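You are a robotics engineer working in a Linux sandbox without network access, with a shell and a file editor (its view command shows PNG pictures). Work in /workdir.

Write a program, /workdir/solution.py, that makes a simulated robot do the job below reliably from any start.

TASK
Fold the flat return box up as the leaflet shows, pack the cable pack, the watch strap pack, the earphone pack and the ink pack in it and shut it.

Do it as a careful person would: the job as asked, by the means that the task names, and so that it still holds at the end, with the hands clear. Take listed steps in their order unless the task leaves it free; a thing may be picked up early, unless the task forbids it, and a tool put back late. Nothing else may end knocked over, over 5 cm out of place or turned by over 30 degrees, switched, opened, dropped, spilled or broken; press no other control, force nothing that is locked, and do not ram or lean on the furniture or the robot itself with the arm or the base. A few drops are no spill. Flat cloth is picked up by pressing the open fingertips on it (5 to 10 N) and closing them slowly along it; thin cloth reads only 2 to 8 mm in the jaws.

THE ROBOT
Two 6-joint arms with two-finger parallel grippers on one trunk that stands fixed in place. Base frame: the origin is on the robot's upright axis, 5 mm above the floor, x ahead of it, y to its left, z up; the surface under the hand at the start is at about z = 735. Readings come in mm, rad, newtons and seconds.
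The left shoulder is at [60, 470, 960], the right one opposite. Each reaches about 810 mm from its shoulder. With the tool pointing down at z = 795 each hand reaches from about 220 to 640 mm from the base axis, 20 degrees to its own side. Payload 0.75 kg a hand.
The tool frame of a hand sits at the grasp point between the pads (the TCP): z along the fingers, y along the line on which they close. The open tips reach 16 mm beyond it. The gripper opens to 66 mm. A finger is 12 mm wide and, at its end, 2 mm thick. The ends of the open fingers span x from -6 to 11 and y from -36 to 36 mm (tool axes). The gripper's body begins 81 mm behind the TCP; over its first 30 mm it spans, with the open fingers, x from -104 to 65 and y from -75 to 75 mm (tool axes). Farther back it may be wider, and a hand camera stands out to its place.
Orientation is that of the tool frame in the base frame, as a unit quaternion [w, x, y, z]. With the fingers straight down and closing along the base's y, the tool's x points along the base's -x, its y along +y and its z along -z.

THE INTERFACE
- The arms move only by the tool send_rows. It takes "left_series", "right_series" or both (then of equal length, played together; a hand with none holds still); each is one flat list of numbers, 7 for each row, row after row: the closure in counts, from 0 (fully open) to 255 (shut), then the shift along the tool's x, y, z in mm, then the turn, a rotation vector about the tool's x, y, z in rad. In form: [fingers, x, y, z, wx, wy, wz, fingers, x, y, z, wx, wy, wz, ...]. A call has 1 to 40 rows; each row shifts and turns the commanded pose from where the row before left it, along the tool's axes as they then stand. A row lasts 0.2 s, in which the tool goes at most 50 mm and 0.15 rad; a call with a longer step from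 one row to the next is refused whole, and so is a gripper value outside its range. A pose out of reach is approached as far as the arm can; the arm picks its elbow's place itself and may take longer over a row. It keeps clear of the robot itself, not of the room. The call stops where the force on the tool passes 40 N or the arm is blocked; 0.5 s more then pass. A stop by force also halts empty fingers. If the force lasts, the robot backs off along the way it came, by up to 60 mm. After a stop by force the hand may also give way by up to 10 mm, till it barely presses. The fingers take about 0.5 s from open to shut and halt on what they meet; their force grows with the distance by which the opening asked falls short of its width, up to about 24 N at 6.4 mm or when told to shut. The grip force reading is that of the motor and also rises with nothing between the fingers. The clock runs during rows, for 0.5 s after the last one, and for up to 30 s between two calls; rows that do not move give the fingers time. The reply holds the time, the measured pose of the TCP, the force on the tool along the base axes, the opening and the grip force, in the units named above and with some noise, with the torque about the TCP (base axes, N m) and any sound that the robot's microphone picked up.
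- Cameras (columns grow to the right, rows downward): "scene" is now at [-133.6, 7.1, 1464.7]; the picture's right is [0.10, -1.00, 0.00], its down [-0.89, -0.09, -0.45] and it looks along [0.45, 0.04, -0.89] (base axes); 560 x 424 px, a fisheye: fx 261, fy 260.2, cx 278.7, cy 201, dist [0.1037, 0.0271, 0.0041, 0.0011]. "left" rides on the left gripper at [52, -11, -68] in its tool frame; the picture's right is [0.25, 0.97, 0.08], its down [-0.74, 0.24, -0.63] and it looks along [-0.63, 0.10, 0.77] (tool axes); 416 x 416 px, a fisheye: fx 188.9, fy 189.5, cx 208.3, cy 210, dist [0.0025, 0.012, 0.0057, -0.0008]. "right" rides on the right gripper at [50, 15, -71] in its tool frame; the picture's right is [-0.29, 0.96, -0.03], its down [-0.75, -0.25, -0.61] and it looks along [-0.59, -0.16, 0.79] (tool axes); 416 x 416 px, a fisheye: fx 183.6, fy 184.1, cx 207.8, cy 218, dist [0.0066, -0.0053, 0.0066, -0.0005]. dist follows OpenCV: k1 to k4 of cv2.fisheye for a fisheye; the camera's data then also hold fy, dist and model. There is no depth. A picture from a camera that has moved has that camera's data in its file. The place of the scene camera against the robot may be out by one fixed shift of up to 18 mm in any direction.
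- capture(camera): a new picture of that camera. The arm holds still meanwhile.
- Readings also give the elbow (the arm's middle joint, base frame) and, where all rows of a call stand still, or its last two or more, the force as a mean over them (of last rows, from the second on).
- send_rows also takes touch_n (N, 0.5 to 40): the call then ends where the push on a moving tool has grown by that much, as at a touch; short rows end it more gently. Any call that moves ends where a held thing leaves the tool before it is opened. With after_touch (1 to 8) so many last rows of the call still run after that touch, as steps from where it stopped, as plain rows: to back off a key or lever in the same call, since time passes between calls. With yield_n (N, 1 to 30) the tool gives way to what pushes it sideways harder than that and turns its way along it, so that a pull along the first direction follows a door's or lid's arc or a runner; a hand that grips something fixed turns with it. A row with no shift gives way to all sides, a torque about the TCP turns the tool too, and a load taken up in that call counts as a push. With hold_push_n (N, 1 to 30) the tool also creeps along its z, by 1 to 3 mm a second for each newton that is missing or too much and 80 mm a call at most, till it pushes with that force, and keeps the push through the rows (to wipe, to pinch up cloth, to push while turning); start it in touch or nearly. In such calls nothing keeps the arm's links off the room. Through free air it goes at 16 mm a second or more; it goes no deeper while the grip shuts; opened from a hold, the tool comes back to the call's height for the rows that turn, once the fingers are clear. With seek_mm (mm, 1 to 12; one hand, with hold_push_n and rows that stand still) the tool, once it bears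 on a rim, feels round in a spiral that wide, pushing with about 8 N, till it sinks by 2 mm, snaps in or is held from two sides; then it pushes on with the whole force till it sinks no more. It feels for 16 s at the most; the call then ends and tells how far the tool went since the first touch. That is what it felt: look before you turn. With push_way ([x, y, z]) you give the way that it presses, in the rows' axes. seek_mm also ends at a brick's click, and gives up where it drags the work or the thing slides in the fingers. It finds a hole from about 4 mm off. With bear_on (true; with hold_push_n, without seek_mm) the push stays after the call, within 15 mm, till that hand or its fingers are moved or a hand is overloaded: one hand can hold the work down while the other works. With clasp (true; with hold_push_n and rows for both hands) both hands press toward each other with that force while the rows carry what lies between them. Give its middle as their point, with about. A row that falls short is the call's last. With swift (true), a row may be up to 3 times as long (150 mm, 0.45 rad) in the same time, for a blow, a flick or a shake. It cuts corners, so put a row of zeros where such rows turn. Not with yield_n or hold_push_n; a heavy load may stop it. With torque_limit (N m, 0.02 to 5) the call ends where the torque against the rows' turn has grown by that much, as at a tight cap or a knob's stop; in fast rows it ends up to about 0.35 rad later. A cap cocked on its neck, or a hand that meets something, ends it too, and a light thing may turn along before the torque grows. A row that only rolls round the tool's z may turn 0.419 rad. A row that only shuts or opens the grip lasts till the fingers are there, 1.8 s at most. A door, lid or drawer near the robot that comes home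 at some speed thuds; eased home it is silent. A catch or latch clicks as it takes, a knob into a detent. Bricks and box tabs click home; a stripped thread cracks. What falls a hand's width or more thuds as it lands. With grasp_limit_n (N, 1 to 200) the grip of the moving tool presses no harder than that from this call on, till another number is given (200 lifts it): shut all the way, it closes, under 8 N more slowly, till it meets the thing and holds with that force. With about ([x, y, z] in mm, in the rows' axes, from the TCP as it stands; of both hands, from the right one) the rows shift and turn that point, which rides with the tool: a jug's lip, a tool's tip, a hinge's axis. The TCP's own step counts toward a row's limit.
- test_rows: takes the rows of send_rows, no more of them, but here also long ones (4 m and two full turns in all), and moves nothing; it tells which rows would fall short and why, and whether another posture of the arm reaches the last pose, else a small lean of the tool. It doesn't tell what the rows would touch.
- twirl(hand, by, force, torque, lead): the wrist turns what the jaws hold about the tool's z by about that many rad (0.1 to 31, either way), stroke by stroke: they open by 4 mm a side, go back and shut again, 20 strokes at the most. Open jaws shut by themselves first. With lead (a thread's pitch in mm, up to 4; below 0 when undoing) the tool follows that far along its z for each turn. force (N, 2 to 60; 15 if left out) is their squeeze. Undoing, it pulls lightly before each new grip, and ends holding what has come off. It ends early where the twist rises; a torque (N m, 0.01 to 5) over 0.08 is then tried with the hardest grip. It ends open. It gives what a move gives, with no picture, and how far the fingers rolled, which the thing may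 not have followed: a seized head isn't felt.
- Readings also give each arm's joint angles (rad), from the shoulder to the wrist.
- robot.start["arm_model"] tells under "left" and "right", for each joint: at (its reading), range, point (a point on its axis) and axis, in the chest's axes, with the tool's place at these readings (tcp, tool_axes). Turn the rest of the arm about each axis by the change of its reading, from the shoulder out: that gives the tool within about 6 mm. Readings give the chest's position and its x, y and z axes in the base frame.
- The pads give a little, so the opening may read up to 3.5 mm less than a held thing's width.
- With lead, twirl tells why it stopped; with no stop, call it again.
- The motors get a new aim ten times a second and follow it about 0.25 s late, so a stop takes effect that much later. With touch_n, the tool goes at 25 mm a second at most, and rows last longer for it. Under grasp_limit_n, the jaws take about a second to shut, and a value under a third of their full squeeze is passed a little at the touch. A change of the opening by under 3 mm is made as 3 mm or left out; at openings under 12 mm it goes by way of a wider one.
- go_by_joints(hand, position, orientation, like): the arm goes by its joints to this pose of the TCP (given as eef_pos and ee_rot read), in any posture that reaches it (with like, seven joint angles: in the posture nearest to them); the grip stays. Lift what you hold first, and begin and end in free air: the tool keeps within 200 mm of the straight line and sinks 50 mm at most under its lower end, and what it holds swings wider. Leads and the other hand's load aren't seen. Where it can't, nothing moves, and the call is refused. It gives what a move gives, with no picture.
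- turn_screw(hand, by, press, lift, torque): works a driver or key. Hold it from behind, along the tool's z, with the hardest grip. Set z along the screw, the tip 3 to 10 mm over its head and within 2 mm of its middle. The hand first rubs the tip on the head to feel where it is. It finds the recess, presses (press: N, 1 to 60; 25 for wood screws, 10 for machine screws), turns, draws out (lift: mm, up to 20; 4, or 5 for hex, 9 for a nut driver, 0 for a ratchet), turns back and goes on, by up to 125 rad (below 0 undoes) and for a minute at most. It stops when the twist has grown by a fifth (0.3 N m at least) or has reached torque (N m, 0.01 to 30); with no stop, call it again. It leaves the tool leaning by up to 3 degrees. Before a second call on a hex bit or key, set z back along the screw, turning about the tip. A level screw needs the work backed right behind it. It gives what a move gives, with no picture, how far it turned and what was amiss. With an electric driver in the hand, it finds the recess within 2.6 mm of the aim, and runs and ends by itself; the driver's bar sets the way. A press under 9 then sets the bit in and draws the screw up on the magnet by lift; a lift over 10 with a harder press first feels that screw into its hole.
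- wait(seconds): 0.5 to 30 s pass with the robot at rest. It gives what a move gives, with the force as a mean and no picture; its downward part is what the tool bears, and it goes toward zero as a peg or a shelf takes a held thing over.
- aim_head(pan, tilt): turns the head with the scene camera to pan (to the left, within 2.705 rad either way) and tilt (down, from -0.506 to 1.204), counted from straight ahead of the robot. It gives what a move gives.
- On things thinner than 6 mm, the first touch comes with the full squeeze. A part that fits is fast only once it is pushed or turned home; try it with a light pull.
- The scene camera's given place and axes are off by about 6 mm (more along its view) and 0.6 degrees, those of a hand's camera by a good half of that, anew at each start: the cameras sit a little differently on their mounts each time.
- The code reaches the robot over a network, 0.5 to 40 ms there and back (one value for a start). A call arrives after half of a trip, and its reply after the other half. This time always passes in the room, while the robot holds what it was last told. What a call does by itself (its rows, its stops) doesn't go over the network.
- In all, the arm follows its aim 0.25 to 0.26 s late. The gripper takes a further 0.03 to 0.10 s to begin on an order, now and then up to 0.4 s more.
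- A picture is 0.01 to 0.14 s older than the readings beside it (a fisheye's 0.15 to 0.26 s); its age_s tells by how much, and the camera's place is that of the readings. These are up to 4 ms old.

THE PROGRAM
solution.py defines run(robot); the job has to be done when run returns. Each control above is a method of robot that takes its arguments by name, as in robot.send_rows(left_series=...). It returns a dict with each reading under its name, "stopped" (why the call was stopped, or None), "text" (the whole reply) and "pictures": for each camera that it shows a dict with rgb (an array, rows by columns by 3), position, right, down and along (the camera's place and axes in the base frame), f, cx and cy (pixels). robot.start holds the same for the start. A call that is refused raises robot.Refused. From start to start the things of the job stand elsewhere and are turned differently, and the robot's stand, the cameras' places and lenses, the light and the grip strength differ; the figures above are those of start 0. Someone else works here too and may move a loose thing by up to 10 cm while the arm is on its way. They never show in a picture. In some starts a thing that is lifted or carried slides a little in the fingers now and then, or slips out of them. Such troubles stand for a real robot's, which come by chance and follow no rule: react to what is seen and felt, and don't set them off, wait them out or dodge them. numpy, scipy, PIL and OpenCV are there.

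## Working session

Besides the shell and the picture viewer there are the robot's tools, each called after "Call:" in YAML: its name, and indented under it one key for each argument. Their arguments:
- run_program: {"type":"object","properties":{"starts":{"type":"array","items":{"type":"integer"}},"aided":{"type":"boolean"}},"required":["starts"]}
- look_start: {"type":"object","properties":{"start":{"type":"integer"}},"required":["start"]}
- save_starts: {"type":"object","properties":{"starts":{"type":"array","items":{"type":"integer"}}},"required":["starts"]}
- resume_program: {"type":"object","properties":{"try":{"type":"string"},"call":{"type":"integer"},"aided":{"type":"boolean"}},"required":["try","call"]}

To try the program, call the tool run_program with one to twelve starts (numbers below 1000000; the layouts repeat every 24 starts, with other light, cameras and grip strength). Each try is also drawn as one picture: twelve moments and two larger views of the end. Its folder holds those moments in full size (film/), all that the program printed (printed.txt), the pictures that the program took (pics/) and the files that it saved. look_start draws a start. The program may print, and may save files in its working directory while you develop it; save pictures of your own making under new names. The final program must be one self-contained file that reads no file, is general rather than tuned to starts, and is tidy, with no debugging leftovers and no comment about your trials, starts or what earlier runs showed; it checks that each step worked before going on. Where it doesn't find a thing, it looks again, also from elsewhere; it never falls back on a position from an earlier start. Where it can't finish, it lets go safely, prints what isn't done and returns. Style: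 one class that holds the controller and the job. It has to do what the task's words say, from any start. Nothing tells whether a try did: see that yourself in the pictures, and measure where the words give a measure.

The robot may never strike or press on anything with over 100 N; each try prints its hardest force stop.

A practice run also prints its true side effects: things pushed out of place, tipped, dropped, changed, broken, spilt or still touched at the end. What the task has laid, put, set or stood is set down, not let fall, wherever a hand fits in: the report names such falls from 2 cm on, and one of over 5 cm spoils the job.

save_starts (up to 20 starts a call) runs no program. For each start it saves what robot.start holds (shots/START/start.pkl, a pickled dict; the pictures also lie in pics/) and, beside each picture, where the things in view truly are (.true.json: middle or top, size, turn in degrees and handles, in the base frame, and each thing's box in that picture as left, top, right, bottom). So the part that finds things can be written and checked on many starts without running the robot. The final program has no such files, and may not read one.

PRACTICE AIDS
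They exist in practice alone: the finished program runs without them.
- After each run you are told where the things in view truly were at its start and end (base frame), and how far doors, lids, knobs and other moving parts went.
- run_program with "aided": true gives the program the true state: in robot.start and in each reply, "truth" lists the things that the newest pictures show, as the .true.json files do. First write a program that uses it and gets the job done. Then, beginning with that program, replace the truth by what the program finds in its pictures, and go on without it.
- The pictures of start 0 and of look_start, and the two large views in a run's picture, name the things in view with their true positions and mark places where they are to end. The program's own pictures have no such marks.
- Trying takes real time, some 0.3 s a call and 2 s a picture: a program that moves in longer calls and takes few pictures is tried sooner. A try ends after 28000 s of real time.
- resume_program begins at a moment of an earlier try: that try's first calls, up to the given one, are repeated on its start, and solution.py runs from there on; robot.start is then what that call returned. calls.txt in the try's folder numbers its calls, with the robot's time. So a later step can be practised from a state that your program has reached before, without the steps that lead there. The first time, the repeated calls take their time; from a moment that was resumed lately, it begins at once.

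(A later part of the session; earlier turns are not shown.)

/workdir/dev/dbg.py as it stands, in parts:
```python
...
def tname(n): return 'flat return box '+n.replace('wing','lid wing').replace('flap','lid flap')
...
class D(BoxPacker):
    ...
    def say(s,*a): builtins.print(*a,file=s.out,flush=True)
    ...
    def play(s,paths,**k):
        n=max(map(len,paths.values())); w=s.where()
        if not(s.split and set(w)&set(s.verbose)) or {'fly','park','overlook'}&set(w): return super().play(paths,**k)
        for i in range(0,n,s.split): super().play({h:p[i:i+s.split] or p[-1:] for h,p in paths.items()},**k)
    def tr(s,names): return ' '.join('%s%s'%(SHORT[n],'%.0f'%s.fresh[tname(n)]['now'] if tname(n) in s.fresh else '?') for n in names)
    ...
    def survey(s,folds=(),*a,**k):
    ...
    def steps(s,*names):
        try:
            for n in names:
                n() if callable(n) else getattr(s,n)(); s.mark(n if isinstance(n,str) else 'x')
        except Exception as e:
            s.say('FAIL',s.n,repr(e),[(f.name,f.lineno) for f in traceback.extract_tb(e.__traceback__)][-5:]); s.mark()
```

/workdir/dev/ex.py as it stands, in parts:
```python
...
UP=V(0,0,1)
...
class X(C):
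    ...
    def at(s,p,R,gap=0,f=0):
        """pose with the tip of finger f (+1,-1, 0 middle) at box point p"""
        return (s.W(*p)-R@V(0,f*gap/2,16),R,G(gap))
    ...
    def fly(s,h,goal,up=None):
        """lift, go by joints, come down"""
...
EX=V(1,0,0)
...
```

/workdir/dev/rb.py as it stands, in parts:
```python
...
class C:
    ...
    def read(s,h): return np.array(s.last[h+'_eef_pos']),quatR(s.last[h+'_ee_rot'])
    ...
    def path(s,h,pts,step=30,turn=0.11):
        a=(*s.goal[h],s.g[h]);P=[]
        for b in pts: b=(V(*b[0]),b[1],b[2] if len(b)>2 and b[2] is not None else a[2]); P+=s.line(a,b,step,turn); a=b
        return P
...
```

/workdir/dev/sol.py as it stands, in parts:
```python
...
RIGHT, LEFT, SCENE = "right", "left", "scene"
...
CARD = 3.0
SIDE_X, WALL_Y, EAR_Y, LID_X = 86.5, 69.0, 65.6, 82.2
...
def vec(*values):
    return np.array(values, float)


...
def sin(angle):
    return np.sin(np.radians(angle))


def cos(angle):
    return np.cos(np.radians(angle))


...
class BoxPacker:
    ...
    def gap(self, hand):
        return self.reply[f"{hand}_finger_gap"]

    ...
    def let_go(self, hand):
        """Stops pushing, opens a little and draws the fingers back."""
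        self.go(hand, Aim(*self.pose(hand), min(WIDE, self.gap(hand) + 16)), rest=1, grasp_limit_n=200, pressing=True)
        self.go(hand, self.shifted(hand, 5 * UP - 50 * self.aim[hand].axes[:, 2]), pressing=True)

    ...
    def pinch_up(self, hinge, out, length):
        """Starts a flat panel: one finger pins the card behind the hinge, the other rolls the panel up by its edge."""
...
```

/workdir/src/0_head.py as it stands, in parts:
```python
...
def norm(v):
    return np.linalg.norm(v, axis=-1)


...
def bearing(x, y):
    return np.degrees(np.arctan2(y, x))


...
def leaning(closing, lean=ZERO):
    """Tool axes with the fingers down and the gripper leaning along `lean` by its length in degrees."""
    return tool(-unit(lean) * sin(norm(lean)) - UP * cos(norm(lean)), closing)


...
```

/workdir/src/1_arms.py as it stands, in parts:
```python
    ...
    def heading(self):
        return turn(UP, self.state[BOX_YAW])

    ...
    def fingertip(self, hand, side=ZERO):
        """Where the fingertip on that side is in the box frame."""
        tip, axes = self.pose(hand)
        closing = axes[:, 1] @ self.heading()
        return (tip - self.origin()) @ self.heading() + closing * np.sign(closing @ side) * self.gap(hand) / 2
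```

```bash
cd /workdir; cat dev/dbg.py; cat solution.py; cat last.sh; cat build.sh; cat ed.py; ls runs | tail -15
```

```text
import pickle,traceback,time,builtins,sol
from sol import *
np.set_printoptions(precision=1,suppress=True,linewidth=200)
SHORT={n:''.join(w[0] for w in n.split()) for n in FOLD}; SHORT.update({'lid':'lid','flap':'flap'})
def tname(n): return 'flat return box '+n.replace('wing','lid wing').replace('flap','lid flap')
def overlay(c,p,state,sc=1.5):
    im=cv2.resize(p['rgb'][:,:,::-1].copy(),None,fx=sc,fy=sc,interpolation=cv2.INTER_CUBIC)
    o,P,px,w,sl=c.contour(p,state); m,f=c.find_edges(p,px,w,3)
    for a,mm,ff in zip(px,m,f): cv2.circle(im,tuple(np.int32((a+.5)*sc*8-4)),8,(0,255,0) if ff and abs(mm)<1 else (0,0,255) if ff else (255,0,255),-1,cv2.LINE_AA,3)
    return im
RAW=('rgb','f','fy','cx','cy','dist','camera','mount','joints')
class D(BoxPacker):
    verbose=(); side=ZERO
    def __init__(s,robot,state=None):
        s.out=open('out.txt','w'); sol.print=s.say; s.n=0; s.T={}; s.fresh={}
        if state: s.robot=robot; s.reply=robot.start; s.__dict__.update(pickle.load(open(f'/workdir/runs/{state[0]}/state_{state[1]}.pkl','rb')))
        else: super().__init__(robot)
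    def dump(s): return {k:v for k,v in s.__dict__.items() if k not in('robot','reply','out','verbose')}
    def mark(s,tag=''): pickle.dump(s.dump(),open(f'state_{s.n}.pkl','wb')); tag and s.say('MARK',s.n,tag,int(s.reply['time_s']))
    def say(s,*a): builtins.print(*a,file=s.out,flush=True)
    def where(s): return [f.name for f in traceback.extract_stack() if f.filename.endswith('sol.py')]
    def call(s,control,**k):
        s.n+=1; r=super().call(control,**k)
        if 'truth' in r: s.fresh={t['name']:t for t in r['truth']}; s.T.update(s.fresh)
        w=s.where(); tag=([x for x in w if x not in('play','go','fly','grip','<lambda>','settle','pause')] or [''])[-1]
        if control in('send_rows','wait'):
            for l in r['text'].split('\n'):
                if not l.startswith(('left_','right_','time','chest','head','stops so far','left joints allow','right joints allow')): s.say('  >>',s.n,tag,l.replace('; the commanded pose is now the measured one','').replace('the held thing left the tool','LEFT')[:130])
            if set(w)&set(s.verbose) and 'settle' not in w:
                for h in HANDS:
                    if h+'_series' in k: s.say('   ',s.n,tag,h[0],s.fingertip(h,s.side),'e',((s.pose(h)[0]-s.aim[h].tip)@s.heading()).round(),'g',s.gap(h),round(r[h+'_finger_force']),'F',(r[h+'_contact_force']@s.heading()).round(),s.tr(s.watch))
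        return r
    watch=(); split=0
    def play(s,paths,**k):
        n=max(map(len,paths.values())); w=s.where()
        if not(s.split and set(w)&set(s.verbose)) or {'fly','park','overlook'}&set(w): return super().play(paths,**k)
        for i in range(0,n,s.split): super().play({h:p[i:i+s.split] or p[-1:] for h,p in paths.items()},**k)
    def tr(s,names): return ' '.join('%s%s'%(SHORT[n],'%.0f'%s.fresh[tname(n)]['now'] if tname(n) in s.fresh else '?') for n in names)
    def truebox(s):
        T=s.fresh; b=T.get('flat return box')
        if not b: return None
        a=b['yaw']
        for u,v,k in(('right side','left side',0),('flap','front wall',90),('back wall','front wall',90)):
            if tname(u) in T and tname(v) in T: a=bearing(*np.subtract(T[tname(u)]['pivot'],T[tname(v)]['pivot'])[:2])-k; break
        return vec(*b['centre'],a)-(0,0,1.5,0)
    def update(s,pictures,state,spreads):
        before=(s.state.copy(),s.doubt.copy(),state.copy(),spreads); ag=s.agreement; res=[]
        s.agreement=lambda p,st:res.append((ag(p,st),st)) or res[-1][0]
        ok=super().update(pictures,state,spreads); del s.agreement; (a,b),st=res[-1]
        s.quality='%d/%d'%(a,b); w=s.where()
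        if not ok: s.say('  BAD',s.n,w[-1],s.quality)
        if 'calibrate' not in w or not ok:
            for p in pictures: cv2.imwrite(f'p{s.n:04d}_{p["camera"]}.jpg',overlay(s,p,st))
        pickle.dump((before,[{k:p[k] for k in RAW if k in p} for p in pictures],s.fresh,s.hues,s.shoulder,s.links,s.crank),open(f'u{s.n:04d}.pkl','wb'))
        return ok
    def survey(s,folds=(),*a,**k):
        super().survey(folds,*a,**k); s.mark(); t=s.truebox(); e=''
        if t is not None:
            d=s.state[40:44]-t; d[3]=wrap(d[3]); s.__dict__.setdefault('off',d); e=' '.join('%.0f'%x for x in(d-s.off)[[0,1,3]])
        out=[]
        for n in FOLD:
            tv=s.fresh.get(tname(n),{}).get('now')
            if n in dict(folds) or tv is not None and abs(tv-s.fold(n))>4: out.append('%s=%.0f'%(SHORT[n],s.fold(n))+('(%.0f)'%tv if tv is not None else ''))
        s.say(s.n,'%ds'%s.reply['time_s'],s.state[[40,41,43]].round(),'e',e,s.quality,*out)
    def steps(s,*names):
        try:
            for n in names:
                n() if callable(n) else getattr(s,n)(); s.mark(n if isinstance(n,str) else 'x')
        except Exception as e:
            s.say('FAIL',s.n,repr(e),[(f.name,f.lineno) for f in traceback.extract_tb(e.__traceback__)][-5:]); s.mark()
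import sys; sys.path.insert(0,'/workdir/dev')
from dbg import *
def run(robot):
    c=D(robot); c.steps('prepare','fold_sides'); c.verbose=['roll_inner_wall','press_tabs_home']; c.watch=['front wall','wall top','inner wall']; c.steps('fold_front','fold_back')
#!/bin/bash
for d in $(ls -d /workdir/runs/$(ls /workdir/runs | tail -1 | cut -c1-3)_*); do echo "== $(basename $d)"; sed 's/\.0\b//g; s/\([0-9]\)\.\([] ]\)/\1\2/g; s/,//g; s/-0\b\([^.]\)/0\1/g' $d/out.txt | tr -s ' ' | grep -E "${2:-.}" | tail -${1:-100}; done
#!/bin/bash
cd /workdir; cat src/[0-9]*.py > dev/sol.py
def sub(f,*pairs):
    import glob; f=glob.glob('/workdir/src/%s*'%f)[0]; s=open(f).read()
    for a,b in zip(pairs[::2],pairs[1::2]):
        if isinstance(a,tuple):
            i=s.index(a[0]); j=s.index(a[1],i+1) if a[1] else len(s); s=s[:i]+b+s[j:]
        else:
            assert s.count(a)==1,(s.count(a),a); s=s.replace(a,b)
    open(f,'w').write(s)
073_start4
074_start4
075_start4
076_start4
077_start4
078_start4
079_start4
080_start4
081_start4
082_start4
084_start4
084_start7
085_start7
086_start10
086_start20
```

```bash
cd /workdir; ./last.sh 40; cat > solution.py <<'E'
import sys; sys.path.insert(0,'/workdir/dev')
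from dbg import *
def run(robot):
    c=D(robot,('086_start10',122)); c.verbose=['pinch_up']; c.watch=['left side']; c.side=-EX; c.split=2
    c.steps(lambda:c.pinch_up(-EX*SIDE_X,-EX,45))
E
grep -n "def pinch" dev/ex.py
```

```text
== 086_start10
55 91s [ 331 -283 -57] e 0 0 0 163/0
MARK 55 prepare 91
64 107s [ 325 -271 -60] e 0 0 0 165/1 rs=-1(0)
74 124s [ 321 -264 -61] e 0 0 0 153/1 rs=6(6)
84 141s [ 317 -248 -65] e 0 0 0 150/2 rs=5(6)
93 157s [ 313 -236 -67] e 0 0 0 146/4 rs=22(23)
100 171s [ 308 -221 -68] e 0 0 0 140/3 rs=37(38)
107 186s [ 310 -219 -68] e 1 0 0 140/1 rs=70(68)
115 213s [ 309 -216 -68] e 1 0 0 141/1 rs=86(86) rfe=-5(-6) rbe=-5(-6)
122 225s [ 335 -297 -90] e 0 1 0 162/0
132 242s [ 336 -309 -89] e 0 -1 0 149/0 ls=1(0)
142 258s [ 335 -323 -88] e 0 0 0 158/2 ls=0(0)
152 275s [ 336 -335 -87] e 0 -1 0 158/0 ls=0(0)
 >> 159 pinch_up stopped in row 1 (right hand): the force on the tool passed its limit at 40 N (the readings are from after the stop)
left side: a hand ran into something
163 290s [ 337 -346 -85] e -1 0 0 148/0 ls=0(0)
173 307s [ 338 -354 -84] e 0 1 0 160/0 ls=0(0)
183 324s [ 338 -358 -83] e 0 0 0 159/1 ls=1(0)
FAIL 183 RuntimeError("the left side doesn't stay folded") [('steps' 68) ('fold_sides' 1008) ('fold_side' 982) ('bend' 858) ('require' 222)]
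191 339s [ 367 -305 9] e -1 0 0 200/0
198 354s [ 366 -304 9] e 0 1 0 176/0
210 382s [ 365 -304 9] e -2 1 0 170/0 rfe=89(90)
left front ear: the right arm doesn't reach there
214 386s [ 366 -304 9] e -1 1 0 174/0 lfe=-0
left front ear: the right arm doesn't reach there
218 391s [ 366 -304 9] e -1 1 0 173/0 lfe=-0
left front ear: the right arm doesn't reach there
222 395s [ 366 -304 9] e -1 1 0 174/0 lfe=-0
FAIL 222 RuntimeError("the left front ear doesn't stay folded") [('steps' 68) ('fold_front' 1101) ('fold_ear' 1019) ('bend' 858) ('require' 222)]
== 086_start20
62 104s [ 356 -399 -163] e 0 0 0 202/0
MARK 62 prepare 104
68 119s [ 415 -278 -164] e 0 -1 0 172/0
79 141s [ 418 -276 -164] e 2 2 0 205/0 rs=21(22)
85 155s [ 418 -275 -164] e 0 0 0 205/3 rs=40(42)
92 170s [ 421 -274 -164] e 1 0 0 207/0 rs=67(68)
99 197s [ 423 -273 -164] e 0 1 0 239/2 rs=89(88) rfe=-18(-18) rbe=-19(-18)
105 215s [ 332 -300 -90] e 0 0 0 184/2
115 232s [ 331 -316 -88] e 0 0 0 179/8 ls=48(0)
122 246s [ 329 -319 -88] e 0 0 0 167/5 ls=51(0)
129 261s [ 327 -324 -88] e 0 0 0 165/1 ls=50(0)
134 275s [ 326 -330 -88] e -1 -1 0 166/3 ls=48(0)
FAIL 134 RuntimeError("the left side doesn't stay folded") [('steps' 68) ('fold_sides' 1008) ('fold_side' 984) ('bend' 858) ('require' 222)]
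141 289s [ 365 -303 10] e 0 1 0 159/31 ls=48(0)
148 304s [ 365 -305 9] e -1 1 0 149/16 ls=42(0)
159 332s [ 365 -305 10] e -1 0 0 129/15 ls=42(0) rfe=87(90)
left front ear: the right arm doesn't reach there
163 336s [ 365 -304 10] e -1 1 0 128/16 ls=43(0) lfe=-3
left front ear: the right arm doesn't reach there
167 341s [ 365 -305 10] e -1 0 0 127/14 ls=42(0) lfe=-2
left front ear: the right arm doesn't reach there
171 345s [ 364 -305 10] e -1 0 0 129/16 ls=43(0) lfe=-2
FAIL 171 RuntimeError("the left front ear doesn't stay folded") [('steps' 68) ('fold_front' 1101) ('fold_ear' 1019) ('bend' 858) ('require' 222)]
142:    def pinch(c,h,name,hinge,out,L,N=26,sq=6,to=48,a=9,steps=((2,5,9,13,18,24),(28,32,36),(40,44,48),(54,))):
```

Call:
resume_program:
  try: "086_start10"
  call: 122
  aided: true

```text
start 10: the program ran to its end; ended at 245 s after 18 calls; force stops 0; side effects: goods tray was pushed out of place; the hand isn't clear of flat box; picture: runs/087_start10/film.png
truly, at the start (base frame, mm): flat return box middle [336.0, -281.0, 734.0], turned -57.0 degrees; cable pack middle [353.0, 91.0, 745.0], turned 114.0 degrees; flat return box inside top [337.0, -280.0, 736.0], turned -57.0 degrees; watch strap pack middle [392.0, 7.0, 746.0], turned 148.0 degrees; earphone pack middle [290.0, 37.0, 746.0], turned -76.0 degrees; ink pack middle [322.0, -28.0, 746.0], turned -178.0 degrees; flat return box right side middle [395.0, -373.0, 734.0], turned to 0.0 degrees (shut 90.0, open 0.0); flat return box right front ear middle [315.0, -424.0, 734.0], turned to -0.0 degrees (shut 90.0, open 0.0); goods tray middle [339.0, 31.0, 739.0], turned -66.0 degrees; flat return box right back ear middle [471.0, -323.0, 734.0], turned to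 0.0 degrees (shut 90.0, open 0.0); flat return box front wall middle [258.0, -331.0, 734.0], turned to -0.0 degrees (shut 90.0, open 0.0); flat return box wall top middle [237.0, -345.0, 734.0], turned to -0.0 degrees (shut 90.0, open 0.0); flat return box back wall middle [413.0, -231.0, 734.0], turned to -0.0 degrees (shut 90.0, open 0.0); flat return box inner wall middle [215.0, -359.0, 734.0], turned to 0.0 degrees (shut 90.0, open 0.0); flat return box right lid wing middle [541.0, -266.0, 734.0], turned to 0.0 degrees (shut 90.0, open 0.0); flat return box left side middle [277.0, -189.0, 734.0], turned to 0.0 degrees (shut 90.0, open 0.0)
truly, at the end (base frame, mm): flat return box middle [342.0, -306.0, 734.0], turned -89.0 degrees; cable pack middle [342.0, 217.0, 745.0], turned 113.0 degrees; flat return box inside top [344.0, -306.0, 736.0], turned -89.0 degrees; watch strap pack middle [378.0, 133.0, 746.0], turned 146.0 degrees; earphone pack middle [277.0, 165.0, 746.0], turned -78.0 degrees; ink pack middle [308.0, 100.0, 746.0], turned -180.0 degrees; flat return box left side middle [340.0, -196.0, 734.0], turned to 0.1 degrees (shut 90.0, open 0.0); flat return box left back ear middle [431.0, -195.0, 734.0], turned to 0.2 degrees (shut 90.0, open 0.0); flat return box left front ear middle [246.0, -198.0, 734.0], turned to 0.1 degrees (shut 90.0, open 0.0); flat return box back wall middle [434.0, -304.0, 734.0], turned to -0.0 degrees (shut 90.0, open 0.0); flat return box front wall middle [250.0, -307.0, 734.0], turned to 0.1 degrees (shut 90.0, open 0.0); flat return box wall top middle [224.0, -308.0, 734.0], turned to -0.0 degrees (shut 90.0, open 0.0); flat return box left lid wing middle [521.0, -204.0, 734.0], turned to 0.1 degrees (shut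 90.0, open 0.0); flat return box inner wall middle [199.0, -308.0, 734.0], turned to -0.0 degrees (shut 90.0, open 0.0); flat return box right side middle [344.0, -394.0, 757.0], turned to 85.6 degrees (shut 90.0, open 0.0); flat return box lid middle [520.0, -302.0, 734.0], turned to -0.0 degrees (shut 90.0, open 0.0)
truly, parts that move: flat return box right side turns from 90 (shut) to 0 (open) degrees: 0 at the start, 0 to 144.2 on the way, 85.6 at the end; flat return box right front ear turns from 90 (shut) to 0 (open) degrees: -0 at the start, -17.8 to 0.1 on the way, -5.5 at the end; flat return box right back ear turns from 90 (shut) to 0 (open) degrees: 0 at the start, -18.2 to 0.1 on the way, -6 at the end; flat return box front wall turns from 90 (shut) to 0 (open) degrees: -0 at the start, -0 to 0.2 on the way, 0.1 at the end; flat return box wall top turns from 90 (shut) to 0 (open) degrees: -0 at the start, -0 to -0 on the way, -0 at the end; flat return box back wall turns from 90 (shut) to 0 (open) degrees: -0 at the start, -0 to 0.1 on the way, -0 at the end; flat return box inner wall turns from 90 (shut) to 0 (open) degrees: 0 at the start, 0 to 0 on the way, -0 at the end; flat return box right lid wing turns from 90 (shut) to 0 (open) degrees: 0 at the start, 0 to 0 on the way, 0 at the end
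```

```bash
cd /workdir; ./last.sh 40
```

```text
== 087_start10
 123 pinch_up r [-136 -1.2 4.1] e [-1 -1 -2] g 53.8 0 F [0 0 2] ls0
 126 pinch_up r [-134.7 -1.1 -1 ] e [ 1 -1 -1] g 53.8 0 F [ 3 -2 4] ls0
 127 pinch_up r [-131.4 1.4 0 ] e [-1 1 0] g 53.8 0 F [-4 2 -2] ls0
 128 pinch_up r [-129.3 0.3 0.1] e [-1 0 0] g 53.8 0 F [-3 2 -2] ls0
 129 pinch_up r [-129.5 0.1 -0.8] e [ 0 0 -1] g 53.8 0 F [-4 3 0] ls0
 130 pinch_up r [-129 0.3 -0.9] e [ 1 0 -2] g 53.4 0 F [-6 3 20] ls0
 131 pinch_up r [-128.5 0.3 -0.7] e [0 0 0] g 53.1 17 F [-11 4 21] ls0
 132 pinch_up r [-124 -1.2 2.6] e [ 3 -1 0] g 50.1 7 F [-9 2 16] ls4
 133 pinch_up r [-122.4 -1.9 8.4] e [ 4 -2 0] g 49.8 5 F [-7 1 17] ls12
 134 pinch_up r [-117.1 -2.5 15.7] e [ 5 -2 -1] g 46.7 0 F [-5 3 16] ls0
 135 pinch_up r [-115.2 -2.2 21.3] e [ 5 -2 0] g 46.6 0 F [-5 2 16] ls0
 136 pinch_up r [-112.2 -1.8 25.9] e [ 4 -2 -1] g 45.9 0 F [-2 -2 26] ls0
 137 pinch_up r [-108.5 -1.3 30.6] e [ 4 -1 0] g 45.4 0 F [-2 -1 26] ls0
 138 pinch_up r [-114.2 -0.8 21.6] e [ 6 -1 0] g 46.6 0 F [-4 0 12] ls0
 139 pinch_up r [-123.2 0.8 19.3] e [5 0 1] g 55.5 0 F [ 2 -3 5] ls0
 140 pinch_up r [-128.4 1.6 21.4] e [0 1 3] g 55.7 0 F [ 0 0 -1] ls0
MARK 140 x 244
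```

```bash
cd /workdir; sed -n 142,175p dev/ex.py | cut -c1-260; cat > dev/px.py <<'E'
from dbg import *
class X(D):
    def rep(s,tag,out,name):
        r=s.reply; s.say(' ',tag,'out',s.fingertip(RIGHT,out)@np.c_[out,UP],'in',s.fingertip(RIGHT,-out)@np.c_[out,UP],'g',s.gap(RIGHT),round(r['right_finger_force']),'F',(r['right_contact_force']@s.heading()@np.c_[out,UP]).round(),s.tr([name]))
    def pinch2(self,name,hinge,out,length,f=9,push=24,inw=0,behind=9,stages=((2,5),(9,13),(18,24),(28,32,36),(40,44,48))):
        self.say('pinch',f,push,inw,behind)
        def outer(reach, height):
            return self.at(hinge + out * reach + UP * height, leaning(out, 6 * out), span, 1)
        def pinned(lean, push, gap, ask):
            return self.at(foot, leaning(out, lean * out), gap, -1, ask, -push * (UP + inw * out))
        def rolled(angle, push=push, slack=0):
            edge = vec(behind + length * cos(angle), length * sin(angle) - 2.3)
            return pinned(-bearing(*edge), push, norm(edge) + slack, None if slack else 0)
        span = length + behind
        foot = hinge - out * behind + CARD * UP
        self.fly(RIGHT, outer(length + 4, 6), rolled(24), rolled(48))
        self.go(RIGHT, outer(length + 4, .3), outer(length - 3, .3), step=3)
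        foot = vec(*self.fingertip(RIGHT, -out)[:2], CARD)
        self.play({RIGHT: [pinned(4, 0, span, span)] + [pinned(2.4, p, span, span) for p in (3, 8, 14)]})
        foot[2] = self.fingertip(RIGHT, -out)[2]; self.rep('press',out,name)
        self.play({RIGHT: [pinned(2.4, push, span, span), pinned(2.4, push, span, 0), pinned(2.4, push, span, 0)]},grasp_limit_n=f); self.rep('sq',out,name)
        foot[:2], behind = self.fingertip(RIGHT, -out)[:2], self.gap(RIGHT) - length
        for st in stages:
            if self.gap(RIGHT)<length-3: break
            self.play({RIGHT: [rolled(angle) for angle in st]}); self.rep(st[-1],out,name)
        if self.gap(RIGHT)>length-3: self.play({RIGHT: [rolled(40), rolled(32), rolled(24, 22, 4), rolled(24, 10, 4), rolled(24, 0, 4)]},grasp_limit_n=200)
        else: self.let_go(RIGHT)
        self.survey(); return self.fresh.get(tname(name),{}).get('now',0)
E
cat > solution.py <<'E'
import sys; sys.path.insert(0,'/workdir/dev')
from px import *
def run(robot):
    c=X(robot,('086_start10',122))
    def go():
        for f in (13,10,7,5):
            if c.pinch2('left side',-EX*SIDE_X,-EX,45,f)>4: break
    c.steps(go)
E
```

```text
    def pinch(c,h,name,hinge,out,L,N=26,sq=6,to=48,a=9,steps=((2,5,9,13,18,24),(28,32,36),(40,44,48),(54,))):
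        hinge=V(*hinge,0); out=V(*out,0); f=c.side(h,hinge,out); gap=L+a; R=lambda t:c.ori(f*out,out[:2]*t)
        PB=lambda r,z,t: c.at(hinge+out*r+UP*z,R(t),gap,f)
        c.fly(h,PB(L+4,6,6)); c.settle(h,1,2); c.go(h,[PB(L+4,.3,6),PB(L-3,.3,6)],3); c.rep('in',h,f,name)
        sh=(c.tip(h,f)-hinge)@out-L; c.o=c.o+c.B@out*sh
        A=c.tip(h,-f); A[2]=3; t0=np.degrees(2.3/gap)
        PA=lambda t,n,g,ask: (*c.at(A,R(t),g,-f)[:2],G(ask),-UP*n-c.B@out*n*.22)
        c.play({h:[PA(4,0,gap,gap),PA(t0,3,gap,gap),PA(t0,8,gap,gap),PA(t0,14,gap,gap)]}); c.rep('press',h,f,name)
        A[2]=c.tip(h,-f)[2]
        c.play({h:[PA(t0,N,gap,gap),PA(t0,N,gap-1,gap-sq)]}); c.rep('close',h,f,name); ask=gap-sq
        if c.last[h+'_finger_gap']-ask<3.4: ask-=3; c.play({h:[PA(t0,N,gap-3,ask)]}); c.rep('close',h,f,name)
        A[:2]=c.tip(h,-f)[:2]; a=c.last[h+'_finger_gap']-L
        def S(sig,n=N,more=0):
            e=V(a+L*cosd(sig),L*sind(sig)-2.3); g=np.linalg.norm(e)+more; return PA(-np.degrees(np.arctan2(e[1],e[0])),n,g,g if more else ask)
        for A_ in steps:
            A_=[x for x in A_ if x<=to]
            if A_: c.play({h:[S(x) for x in A_]}); c.rep(A_[-1],h,f,name)
        c.play({h:[S(to-7,22),S(to-14,18),S(to-21,14),S(to-26,10),S(to-26,6,4),S(to-26,0,4)]}); c.rep('open',h,f,name)
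        return f
    def roll(c,h,name,hinge,out,L,f,s0=27,t=40,site=None,to=141,flat=176):
        hinge=V(*hinge,1.5); out=V(*out,0); R=lambda t:c.ori(f*out,out[:2]*t); u=lambda a:out*cosd(a)+UP*sind(a)
        edge=hinge+L*u(s0)+1.5*u(s0-90); d=min(22,(edge[2]-2)/cosd(t)); r=L-d
        tipB=edge-d*u(90-t); p,RR=c.goal[h]
        c.go(h,[(p+UP*8,RR,None),c.at(edge+UP*10+out*12,R(0),40,f),c.at(edge+out*8,R(t),22,f),c.at(tipB+out*10+UP*2,R(t),22,f)],8); c.rep('near',h,f,name); c.settle(h,1,2)
        c.go(h,[c.at(tipB+out*4,R(t),22,f),c.at(tipB-out*9,R(t),22,f)],4); c.rep('under',h,f,name)
        c.go(h,[(*c.goal[h],255)],wait=1); c.rep('shut',h,f,name); c.pic(h)
        c.o=c.o+c.B@out*((c.tip(h)+d*u(90-t)-edge)@out)
        P=lambda a,dz=0:c.at(hinge+r*u(a)+UP*dz,R(90-a))
        c.go(h,[P(90-t)],5); c.rep('grip',h,f,name)
        c.push(h,[P(a) for a in np.linspace(90-t,90,4)],-UP*2); c.rep('90',h,f,name); r=c.tip(h)[2]-1.5
        if site:
            c.go(h,[P(90,2)]); c.o=V(site[0],site[1],c.o[2]); c.B=Rz(site[2]); c.go(h,[P(90,2)],15); c.rep('site',h,f,name)
        c.go(h,[P(a) for a in np.linspace(90,to,6)]); c.rep('to',h,f,name); c.mark()
        if flat:
```

Call:
resume_program:
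  try: "086_start10"
  call: 122
  aided: true

```text
start 10: the program ran to its end; ended at 316 s after 48 calls; force stops 0; side effects: goods tray was pushed out of place; picture: runs/088_start10/film.png
truly, at the start (base frame, mm): flat return box middle [336.0, -281.0, 734.0], turned -57.0 degrees; cable pack middle [353.0, 91.0, 745.0], turned 114.0 degrees; flat return box inside top [337.0, -280.0, 736.0], turned -57.0 degrees; watch strap pack middle [392.0, 7.0, 746.0], turned 148.0 degrees; earphone pack middle [290.0, 37.0, 746.0], turned -76.0 degrees; ink pack middle [322.0, -28.0, 746.0], turned -178.0 degrees; flat return box right side middle [395.0, -373.0, 734.0], turned to 0.0 degrees (shut 90.0, open 0.0); flat return box right front ear middle [315.0, -424.0, 734.0], turned to -0.0 degrees (shut 90.0, open 0.0); goods tray middle [339.0, 31.0, 739.0], turned -66.0 degrees; flat return box right back ear middle [471.0, -323.0, 734.0], turned to 0.0 degrees (shut 90.0, open 0.0); flat return box front wall middle [258.0, -331.0, 734.0], turned to -0.0 degrees (shut 90.0, open 0.0); flat return box wall top middle [237.0, -345.0, 734.0], turned to -0.0 degrees (shut 90.0, open 0.0); flat return box back wall middle [413.0, -231.0, 734.0], turned to -0.0 degrees (shut 90.0, open 0.0); flat return box inner wall middle [215.0, -359.0, 734.0], turned to 0.0 degrees (shut 90.0, open 0.0); flat return box right lid wing middle [541.0, -266.0, 734.0], turned to 0.0 degrees (shut 90.0, open 0.0); flat return box left side middle [277.0, -189.0, 734.0], turned to 0.0 degrees (shut 90.0, open 0.0)
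truly, at the end (base frame, mm): flat return box middle [342.0, -309.0, 734.0], turned -88.0 degrees; cable pack middle [342.0, 217.0, 745.0], turned 113.0 degrees; flat return box inside top [344.0, -309.0, 736.0], turned -88.0 degrees; watch strap pack middle [378.0, 133.0, 746.0], turned 146.0 degrees; earphone pack middle [277.0, 165.0, 746.0], turned -78.0 degrees; ink pack middle [308.0, 100.0, 746.0], turned -180.0 degrees; flat return box front wall middle [251.0, -312.0, 734.0], turned to 0.1 degrees (shut 90.0, open 0.0); flat return box wall top middle [225.0, -312.0, 734.0], turned to -0.0 degrees (shut 90.0, open 0.0); flat return box right side middle [345.0, -397.0, 757.0], turned to 85.5 degrees (shut 90.0, open 0.0); flat return box right front ear middle [251.0, -403.0, 756.0], turned to -5.5 degrees (shut 90.0, open 0.0); flat return box left side middle [339.0, -200.0, 734.0], turned to 0.1 degrees (shut 90.0, open 0.0); flat return box inner wall middle [199.0, -313.0, 734.0], turned to -0.0 degrees (shut 90.0, open 0.0); flat return box left front ear middle [245.0, -203.0, 734.0], turned to 0.1 degrees (shut 90.0, open 0.0); flat return box back wall middle [434.0, -307.0, 734.0], turned to -0.0 degrees (shut 90.0, open 0.0); flat return box right back ear middle [436.0, -398.0, 756.0], turned to -6.0 degrees (shut 90.0, open 0.0); flat return box left back ear middle [430.0, -198.0, 734.0], turned to 0.2 degrees (shut 90.0, open 0.0)
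truly, parts that move: flat return box right side turns from 90 (shut) to 0 (open) degrees: 0 at the start, 0 to 85.9 on the way, 85.5 at the end; flat return box right front ear turns from 90 (shut) to 0 (open) degrees: -0 at the start, -5.5 to -0 on the way, -5.5 at the end; flat return box right back ear turns from 90 (shut) to 0 (open) degrees: 0 at the start, -6 to 0 on the way, -6 at the end; flat return box front wall turns from 90 (shut) to 0 (open) degrees: -0 at the start, -0 to 0.1 on the way, 0.1 at the end; flat return box wall top turns from 90 (shut) to 0 (open) degrees: -0 at the start, -0 to -0 on the way, -0 at the end; flat return box back wall turns from 90 (shut) to 0 (open) degrees: -0 at the start, -0 to -0 on the way, -0 at the end; flat return box inner wall turns from 90 (shut) to 0 (open) degrees: 0 at the start, 0 to 0 on the way, -0 at the end; flat return box right lid wing turns from 90 (shut) to 0 (open) degrees: 0 at the start, 0 to 0 on the way, 0 at the end
```

```bash
cd /workdir; ./last.sh 60
```

```text
== 088_start10
pinch 13 24 0 9
 press out [130.2 -0.6] in [76.5 1.6] g 53.8 0 F [ 1 20] ls0
 sq out [129.6 -0.7] in [76.5 1.4] g 53.1 10 F [ 2 31] ls0
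 5 out [129.3 3.1] in [76.5 1.7] g 52.8 13 F [ 5 18] ls5
 13 out [128.5 9.2] in [76.5 1.8] g 52.5 12 F [ 5 18] ls13
 24 out [89.1 1.9] in [89.1 1.9] g 0 4 F [0 6] ls0
134 249s [ 335 -295 -91] e 0 -1 0 154/0
pinch 10 24 0 9
 press out [127.8 -1 ] in [73.8 1.6] g 54.1 1 F [ 3 16] ls0
 sq out [127.3 -1 ] in [74 1.4] g 53.4 8 F [ 3 30] ls0
 5 out [126.9 3.4] in [73.6 1.8] g 53.3 10 F [ 7 14] ls6
 13 out [112.7 7 ] in [73.8 1.7] g 39.2 0 F [-2 19] ls0
145 270s [ 336 -304 -90] e 0 0 0 151/0
pinch 7 24 0 9
 press out [128.9 -0.8] in [74.8 1.6] g 54.1 0 F [ 3 14] ls0
 sq out [128.4 -0.9] in [74.8 1.4] g 53.6 7 F [ 4 27] ls0
 5 out [128 3] in [74.6 1.7] g 53.4 6 F [ 6 14] ls5
 13 out [127.2 9.2] in [74.6 1.8] g 53.1 5 F [ 6 16] ls13
 24 out [100.7 8.5] in [79.4 2.2] g 22.2 0 F [-1 11] ls0
157 293s [ 336 -306 -89] e -1 0 0 152/1
pinch 5 24 0 9
 press out [129.5 -1 ] in [75.9 1.5] g 53.6 0 F [ 3 19] ls0
 sq out [128.8 -0.9] in [75.8 1.4] g 53.1 7 F [ 3 24] ls0
 5 out [128.6 3.4] in [75.6 1.8] g 53 6 F [ 6 15] ls5
 13 out [127.9 9.4] in [75.9 1.9] g 52.6 6 F [ 5 14] ls13
 24 out [105.4 10.1] in [79.2 2.2] g 27.4 0 F [-1 6] ls0
170 316s [ 337 -311 -89] e 0 -1 0 149/1
MARK 170 x 316
```

```bash
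cd /workdir; cat > solution.py <<'E'
import sys; sys.path.insert(0,'/workdir/dev')
from px import *
def run(robot):
    c=X(robot,('086_start10',122))
    def go():
        for f in (10,):
            if c.pinch2('left side',-EX*SIDE_X,-EX,45,f,stages=[(2,4,6,8),(10,12)]+[(a-1,a) for a in range(14,50,2)])>4: break
    c.steps(go)
E
```

```text
(no output)
```

Call:
resume_program:
  try: "086_start10"
  call: 122
  aided: true

```text
start 10: the program ran to its end; ended at 250 s after 14 calls; force stops 0; side effects: goods tray was pushed out of place; picture: runs/089_start10/film.png
truly, at the start (base frame, mm): flat return box middle [336.0, -281.0, 734.0], turned -57.0 degrees; cable pack middle [353.0, 91.0, 745.0], turned 114.0 degrees; flat return box inside top [337.0, -280.0, 736.0], turned -57.0 degrees; watch strap pack middle [392.0, 7.0, 746.0], turned 148.0 degrees; earphone pack middle [290.0, 37.0, 746.0], turned -76.0 degrees; ink pack middle [322.0, -28.0, 746.0], turned -178.0 degrees; flat return box right side middle [395.0, -373.0, 734.0], turned to 0.0 degrees (shut 90.0, open 0.0); flat return box right front ear middle [315.0, -424.0, 734.0], turned to -0.0 degrees (shut 90.0, open 0.0); goods tray middle [339.0, 31.0, 739.0], turned -66.0 degrees; flat return box right back ear middle [471.0, -323.0, 734.0], turned to 0.0 degrees (shut 90.0, open 0.0); flat return box front wall middle [258.0, -331.0, 734.0], turned to -0.0 degrees (shut 90.0, open 0.0); flat return box wall top middle [237.0, -345.0, 734.0], turned to -0.0 degrees (shut 90.0, open 0.0); flat return box back wall middle [413.0, -231.0, 734.0], turned to -0.0 degrees (shut 90.0, open 0.0); flat return box inner wall middle [215.0, -359.0, 734.0], turned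 to 0.0 degrees (shut 90.0, open 0.0); flat return box right lid wing middle [541.0, -266.0, 734.0], turned to 0.0 degrees (shut 90.0, open 0.0); flat return box left side middle [277.0, -189.0, 734.0], turned to 0.0 degrees (shut 90.0, open 0.0)
truly, at the end (base frame, mm): flat return box middle [342.0, -300.0, 734.0], turned -90.0 degrees; cable pack middle [342.0, 217.0, 745.0], turned 113.0 degrees; flat return box inside top [343.0, -299.0, 736.0], turned -90.0 degrees; watch strap pack middle [378.0, 133.0, 746.0], turned 146.0 degrees; earphone pack middle [277.0, 165.0, 746.0], turned -78.0 degrees; ink pack middle [308.0, 100.0, 746.0], turned -180.0 degrees; flat return box front wall middle [250.0, -300.0, 734.0], turned to 0.1 degrees (shut 90.0, open 0.0); flat return box wall top middle [224.0, -300.0, 734.0], turned to -0.0 degrees (shut 90.0, open 0.0); flat return box right side middle [342.0, -388.0, 757.0], turned to 85.7 degrees (shut 90.0, open 0.0); flat return box left side middle [341.0, -190.0, 734.0], turned to 0.1 degrees (shut 90.0, open 0.0); flat return box right front ear middle [248.0, -391.0, 756.0], turned to -5.5 degrees (shut 90.0, open 0.0); flat return box inner wall middle [199.0, -300.0, 734.0], turned to -0.0 degrees (shut 90.0, open 0.0); flat return box left front ear middle [247.0, -191.0, 734.0], turned to 0.1 degrees (shut 90.0, open 0.0); flat return box back wall middle [433.0, -299.0, 734.0], turned to -0.0 degrees (shut 90.0, open 0.0); flat return box right back ear middle [433.0, -390.0, 756.0], turned to -6.0 degrees (shut 90.0, open 0.0); flat return box left back ear middle [432.0, -190.0, 734.0], turned to 0.2 degrees (shut 90.0, open 0.0)
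truly, parts that move: flat return box right side turns from 90 (shut) to 0 (open) degrees: 0 at the start, 0 to 85.9 on the way, 85.7 at the end; flat return box right front ear turns from 90 (shut) to 0 (open) degrees: -0 at the start, -5.5 to -0 on the way, -5.5 at the end; flat return box right back ear turns from 90 (shut) to 0 (open) degrees: 0 at the start, -6 to 0 on the way, -6 at the end; flat return box front wall turns from 90 (shut) to 0 (open) degrees: -0 at the start, -0 to 0.1 on the way, 0.1 at the end; flat return box wall top turns from 90 (shut) to 0 (open) degrees: -0 at the start, -0 to -0 on the way, -0 at the end; flat return box back wall turns from 90 (shut) to 0 (open) degrees: -0 at the start, -0 to -0 on the way, -0 at the end; flat return box inner wall turns from 90 (shut) to 0 (open) degrees: 0 at the start, 0 to 0 on the way, -0 at the end; flat return box right lid wing turns from 90 (shut) to 0 (open) degrees: 0 at the start, 0 to 0 on the way, 0 at the end
```

```bash
cd /workdir; ./last.sh 60
```

```text
== 089_start10
pinch 10 24 0 9
 press out [130.7 -0.8] in [76.9 1.6] g 53.8 0 F [ 4 17] ls0
 sq out [130.3 -0.8] in [77 1.6] g 53.4 8 F [ 4 24] ls0
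 8 out [129.8 5.5] in [76.8 1.8] g 53.1 10 F [ 5 16] ls8
 12 out [129.2 8.4] in [76.6 1.8] g 53 10 F [ 6 14] ls12
 14 out [129 10.1] in [76.8 2 ] g 52.8 9 F [ 7 13] ls14
 16 out [113.3 8.1] in [78.5 1.9] g 35.4 0 F [0 13] ls0
136 249s [ 336 -301 -90] e -1 1 0 151/0
MARK 136 x 249
```

```bash
cd /workdir; ls runs/089_start10 runs/089_start10/film runs/089_start10/pics | head -60
```

```text
runs/089_start10:
calls.txt
film
film.png
out.txt
p0136_right.jpg
pics
printed.txt
solution.py
state_136.pkl
u0136.pkl

runs/089_start10/film:
00_226s.png
01_226s.png
02_226s.png
03_239s.png
04_239s.png
05_239s.png
06_239s.png
07_239s.png
08_239s.png
09_250s.png
10_250s.png
11_250s.png

runs/089_start10/pics:
152_right.json
152_right.png
167_right.json
167_right.png
```

View /workdir/runs/089_start10/film.png

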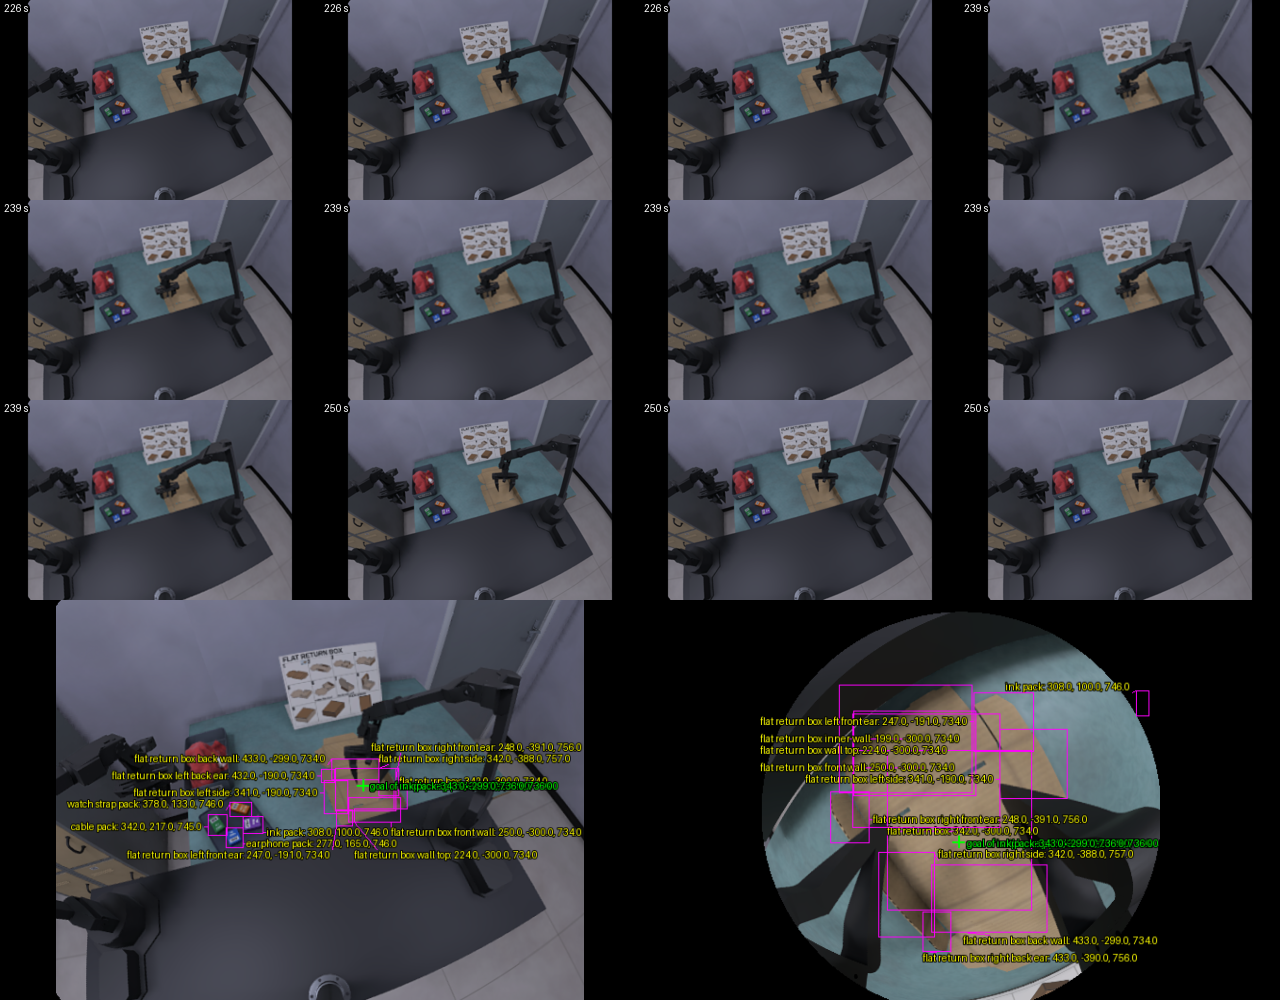

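```bash
cd /workdir; cat > solution.py <<'E'
import sys; sys.path.insert(0,'/workdir/dev')
from px import *
def run(robot):
    c=X(robot,('086_start10',122))
    def go():
        for f,push,inw,b in ((4,24,0,16),(16,28,.1,16),(20,30,.15,16)):
            if c.pinch2('left side',-EX*SIDE_X,-EX,45,f,push,inw,b,stages=[(2,4,6,8),(10,12)]+[(a-1,a) for a in range(14,24,2)]+[(24,27,30),(33,36,39),(42,45,48)])>4: break
    c.steps(go)
E
```

```text
(no output)
```

Call:
resume_program:
  try: "086_start10"
  call: 122
  aided: true

```text
start 10: the program ran to its end; ended at 292 s after 38 calls; force stops 1, the hardest at 40 N; side effects: goods tray was pushed out of place; flat box is still touched; flat box left side is still touched; picture: runs/090_start10/film.png
truly, at the start (base frame, mm): flat return box middle [336.0, -281.0, 734.0], turned -57.0 degrees; cable pack middle [353.0, 91.0, 745.0], turned 114.0 degrees; flat return box inside top [337.0, -280.0, 736.0], turned -57.0 degrees; watch strap pack middle [392.0, 7.0, 746.0], turned 148.0 degrees; earphone pack middle [290.0, 37.0, 746.0], turned -76.0 degrees; ink pack middle [322.0, -28.0, 746.0], turned -178.0 degrees; flat return box right side middle [395.0, -373.0, 734.0], turned to 0.0 degrees (shut 90.0, open 0.0); flat return box right front ear middle [315.0, -424.0, 734.0], turned to -0.0 degrees (shut 90.0, open 0.0); goods tray middle [339.0, 31.0, 739.0], turned -66.0 degrees; flat return box right back ear middle [471.0, -323.0, 734.0], turned to 0.0 degrees (shut 90.0, open 0.0); flat return box front wall middle [258.0, -331.0, 734.0], turned to -0.0 degrees (shut 90.0, open 0.0); flat return box wall top middle [237.0, -345.0, 734.0], turned to -0.0 degrees (shut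 90.0, open 0.0); flat return box back wall middle [413.0, -231.0, 734.0], turned to -0.0 degrees (shut 90.0, open 0.0); flat return box inner wall middle [215.0, -359.0, 734.0], turned to 0.0 degrees (shut 90.0, open 0.0); flat return box right lid wing middle [541.0, -266.0, 734.0], turned to 0.0 degrees (shut 90.0, open 0.0); flat return box left side middle [277.0, -189.0, 734.0], turned to 0.0 degrees (shut 90.0, open 0.0)
truly, at the end (base frame, mm): flat return box middle [341.0, -328.0, 734.0], turned -86.0 degrees; cable pack middle [342.0, 217.0, 745.0], turned 113.0 degrees; flat return box inside top [343.0, -328.0, 736.0], turned -86.0 degrees; watch strap pack middle [378.0, 133.0, 746.0], turned 146.0 degrees; earphone pack middle [277.0, 165.0, 746.0], turned -78.0 degrees; ink pack middle [308.0, 100.0, 746.0], turned -180.0 degrees; flat return box left side middle [334.0, -219.0, 735.0], turned to 2.4 degrees (shut 90.0, open 0.0); flat return box left back ear middle [425.0, -214.0, 735.0], turned to 0.2 degrees (shut 90.0, open 0.0); flat return box left front ear middle [240.0, -226.0, 735.0], turned to 0.0 degrees (shut 90.0, open 0.0); flat return box front wall middle [250.0, -335.0, 734.0], turned to 0.2 degrees (shut 90.0, open 0.0); flat return box back wall middle [433.0, -322.0, 734.0], turned to 0.0 degrees (shut 90.0, open 0.0); flat return box wall top middle [224.0, -336.0, 734.0], turned to -0.1 degrees (shut 90.0, open 0.0); flat return box left lid wing middle [515.0, -218.0, 734.0], turned to 0.1 degrees (shut 90.0, open 0.0); flat return box right side middle [347.0, -417.0, 757.0], turned to 85.2 degrees (shut 90.0, open 0.0); flat return box lid middle [519.0, -316.0, 734.0], turned to -0.0 degrees (shut 90.0, open 0.0); flat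 return box right back ear middle [438.0, -413.0, 756.0], turned to -6.0 degrees (shut 90.0, open 0.0)
truly, parts that move: flat return box right side turns from 90 (shut) to 0 (open) degrees: 0 at the start, 0 to 85.9 on the way, 85.2 at the end; flat return box right front ear turns from 90 (shut) to 0 (open) degrees: -0 at the start, -5.5 to -0 on the way, -5.5 at the end; flat return box right back ear turns from 90 (shut) to 0 (open) degrees: 0 at the start, -6 to 0 on the way, -6 at the end; flat return box front wall turns from 90 (shut) to 0 (open) degrees: -0 at the start, -0 to 0.2 on the way, 0.2 at the end; flat return box wall top turns from 90 (shut) to 0 (open) degrees: -0 at the start, -0.1 to -0 on the way, -0.1 at the end; flat return box back wall turns from 90 (shut) to 0 (open) degrees: -0 at the start, -0 to -0 on the way, 0 at the end; flat return box inner wall turns from 90 (shut) to 0 (open) degrees: 0 at the start, 0 to 0 on the way, -0 at the end; flat return box right lid wing turns from 90 (shut) to 0 (open) degrees: 0 at the start, 0 to 0 on the way, 0 at the end
```

```bash
cd /workdir; ./last.sh 60
```

```text
== 090_start10
pinch 4 24 0 16
 press out [130.8 -1 ] in [70 1.6] g 60.8 0 F [ 2 18] ls0
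 sq out [129.6 -1 ] in [70.2 1.5] g 59.5 6 F [ 3 29] ls0
 8 out [129.3 5.3] in [70 1.8] g 59.4 6 F [ 5 15] ls8
 12 out [128.7 8.4] in [70.1 1.8] g 59 5 F [ 4 17] ls12
 14 out [123.9 9.1] in [70.3 1.7] g 54.1 0 F [ 2 16] ls0
 16 out [111.3 8 ] in [71.6 1.7] g 40.2 0 F [0 17] ls0
135 248s [ 336 -301 -90] e 0 0 0 153/0
pinch 16 28 0.1 16
 press out [127.1 -0.9] in [66.1 1.7] g 61 0 F [ 5 17] ls0
 sq out [126.4 -1 ] in [65.9 1.5] g 60.5 14 F [ 8 35] ls0
 8 out [124.1 5 ] in [65.2 1.6] g 59 16 F [ 9 22] ls8
 12 out [123.7 8.3] in [65.2 1.8] g 58.9 14 F [ 9 22] ls12
 14 out [122.5 9.9] in [64.5 1.9] g 58.6 14 F [10 19] ls14
 16 out [122.1 11.2] in [64.3 1.9] g 58.6 14 F [ 9 20] ls16
 18 out [121 12.7] in [63.8 2 ] g 58.2 15 F [ 9 18] ls18
 20 out [84.6 4.9] in [68.4 1.8] g 16.5 0 F [-4 22] ls2
151 275s [ 336 -313 -88] e -1 0 0 149/0
pinch 20 30 0.15 16
 press out [129.9 -1 ] in [69.1 1.6] g 60.8 0 F [ 4 15] ls3
 sq out [129.1 -1.4] in [69 1.4] g 60.2 18 F [ 8 32] ls2
 8 out [124.6 4.8] in [67.4 1.8] g 57.3 19 F [ 9 20] ls10
 12 out [124 7.6] in [67.3 1.7] g 57 18 F [ 9 20] ls14
 14 out [123.6 9 ] in [67.3 1.7] g 56.8 17 F [10 20] ls16
 >> 160 stopped in row 2 (right hand): the force on the tool passed its limit at 40 N (the readings are from after the stop)
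FAIL 160 RuntimeError('a hand ran into something') [('go' 7) ('pinch2' 25) ('play' 36) ('play' 405) ('require' 222)]
```

```bash
cd /workdir; python - <<'E'
s=open('dev/px.py').read()
a=s.index("        self.go(RIGHT, outer(length + 4, .3)"); b=s.index("        foot[:2], behind =")
s=s[:a]+'''        self.go(RIGHT, outer(length + 5, 0), outer(length + 5, -1)._replace(force=-14*UP), step=3); self.rep('table',out,name)
        table=self.fingertip(RIGHT,out)[2]
        self.go(RIGHT, outer(length + 4, table+1), outer(length - 3, table+1), step=3)
        foot = vec(*self.fingertip(RIGHT, -out)[:2], table+CARD)
        self.play({RIGHT: [pinned(4, 0, span, span)] + [pinned(2, p, span, span) for p in (3, 8, 14)]})
        foot[2] = self.fingertip(RIGHT, -out)[2]; self.rep('press',out,name)
        level=bearing(span,foot[2]-table)
        self.play({RIGHT: [pinned(level, push, span, span)]*2+[pinned(level, push, span, 0)]*2},grasp_limit_n=f); self.rep('sq',out,name)
        drop=foot[2]-self.fingertip(RIGHT,out)[2]
'''+s[b:]
s=s.replace("- 2.3)","- drop)").replace("        span = length + behind","        span = length + behind; drop=3").replace(",s.tr([name]))",",'T %.2f'%(r['right_wrist_torque']@s.heading()@np.cross(out,UP)),s.tr([name]))")
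open('dev/px.py','w').write(s)
E
cat > solution.py <<'E'
import sys; sys.path.insert(0,'/workdir/dev')
from px import *
def run(robot):
    c=X(robot,('086_start10',122))
    def go():
        for f,push,inw,b in ((5,24,0,16),(12,24,.1,16)):
            if c.pinch2('left side',-EX*SIDE_X,-EX,45,f,push,inw,b,stages=[(2,4),(6,8),(10,12)]+[(a-1,a) for a in range(14,24,2)]+[(24,27,30),(33,36,39),(42,45,48)])>4: break
    c.steps(go)
E
```

```text
(no output)
```

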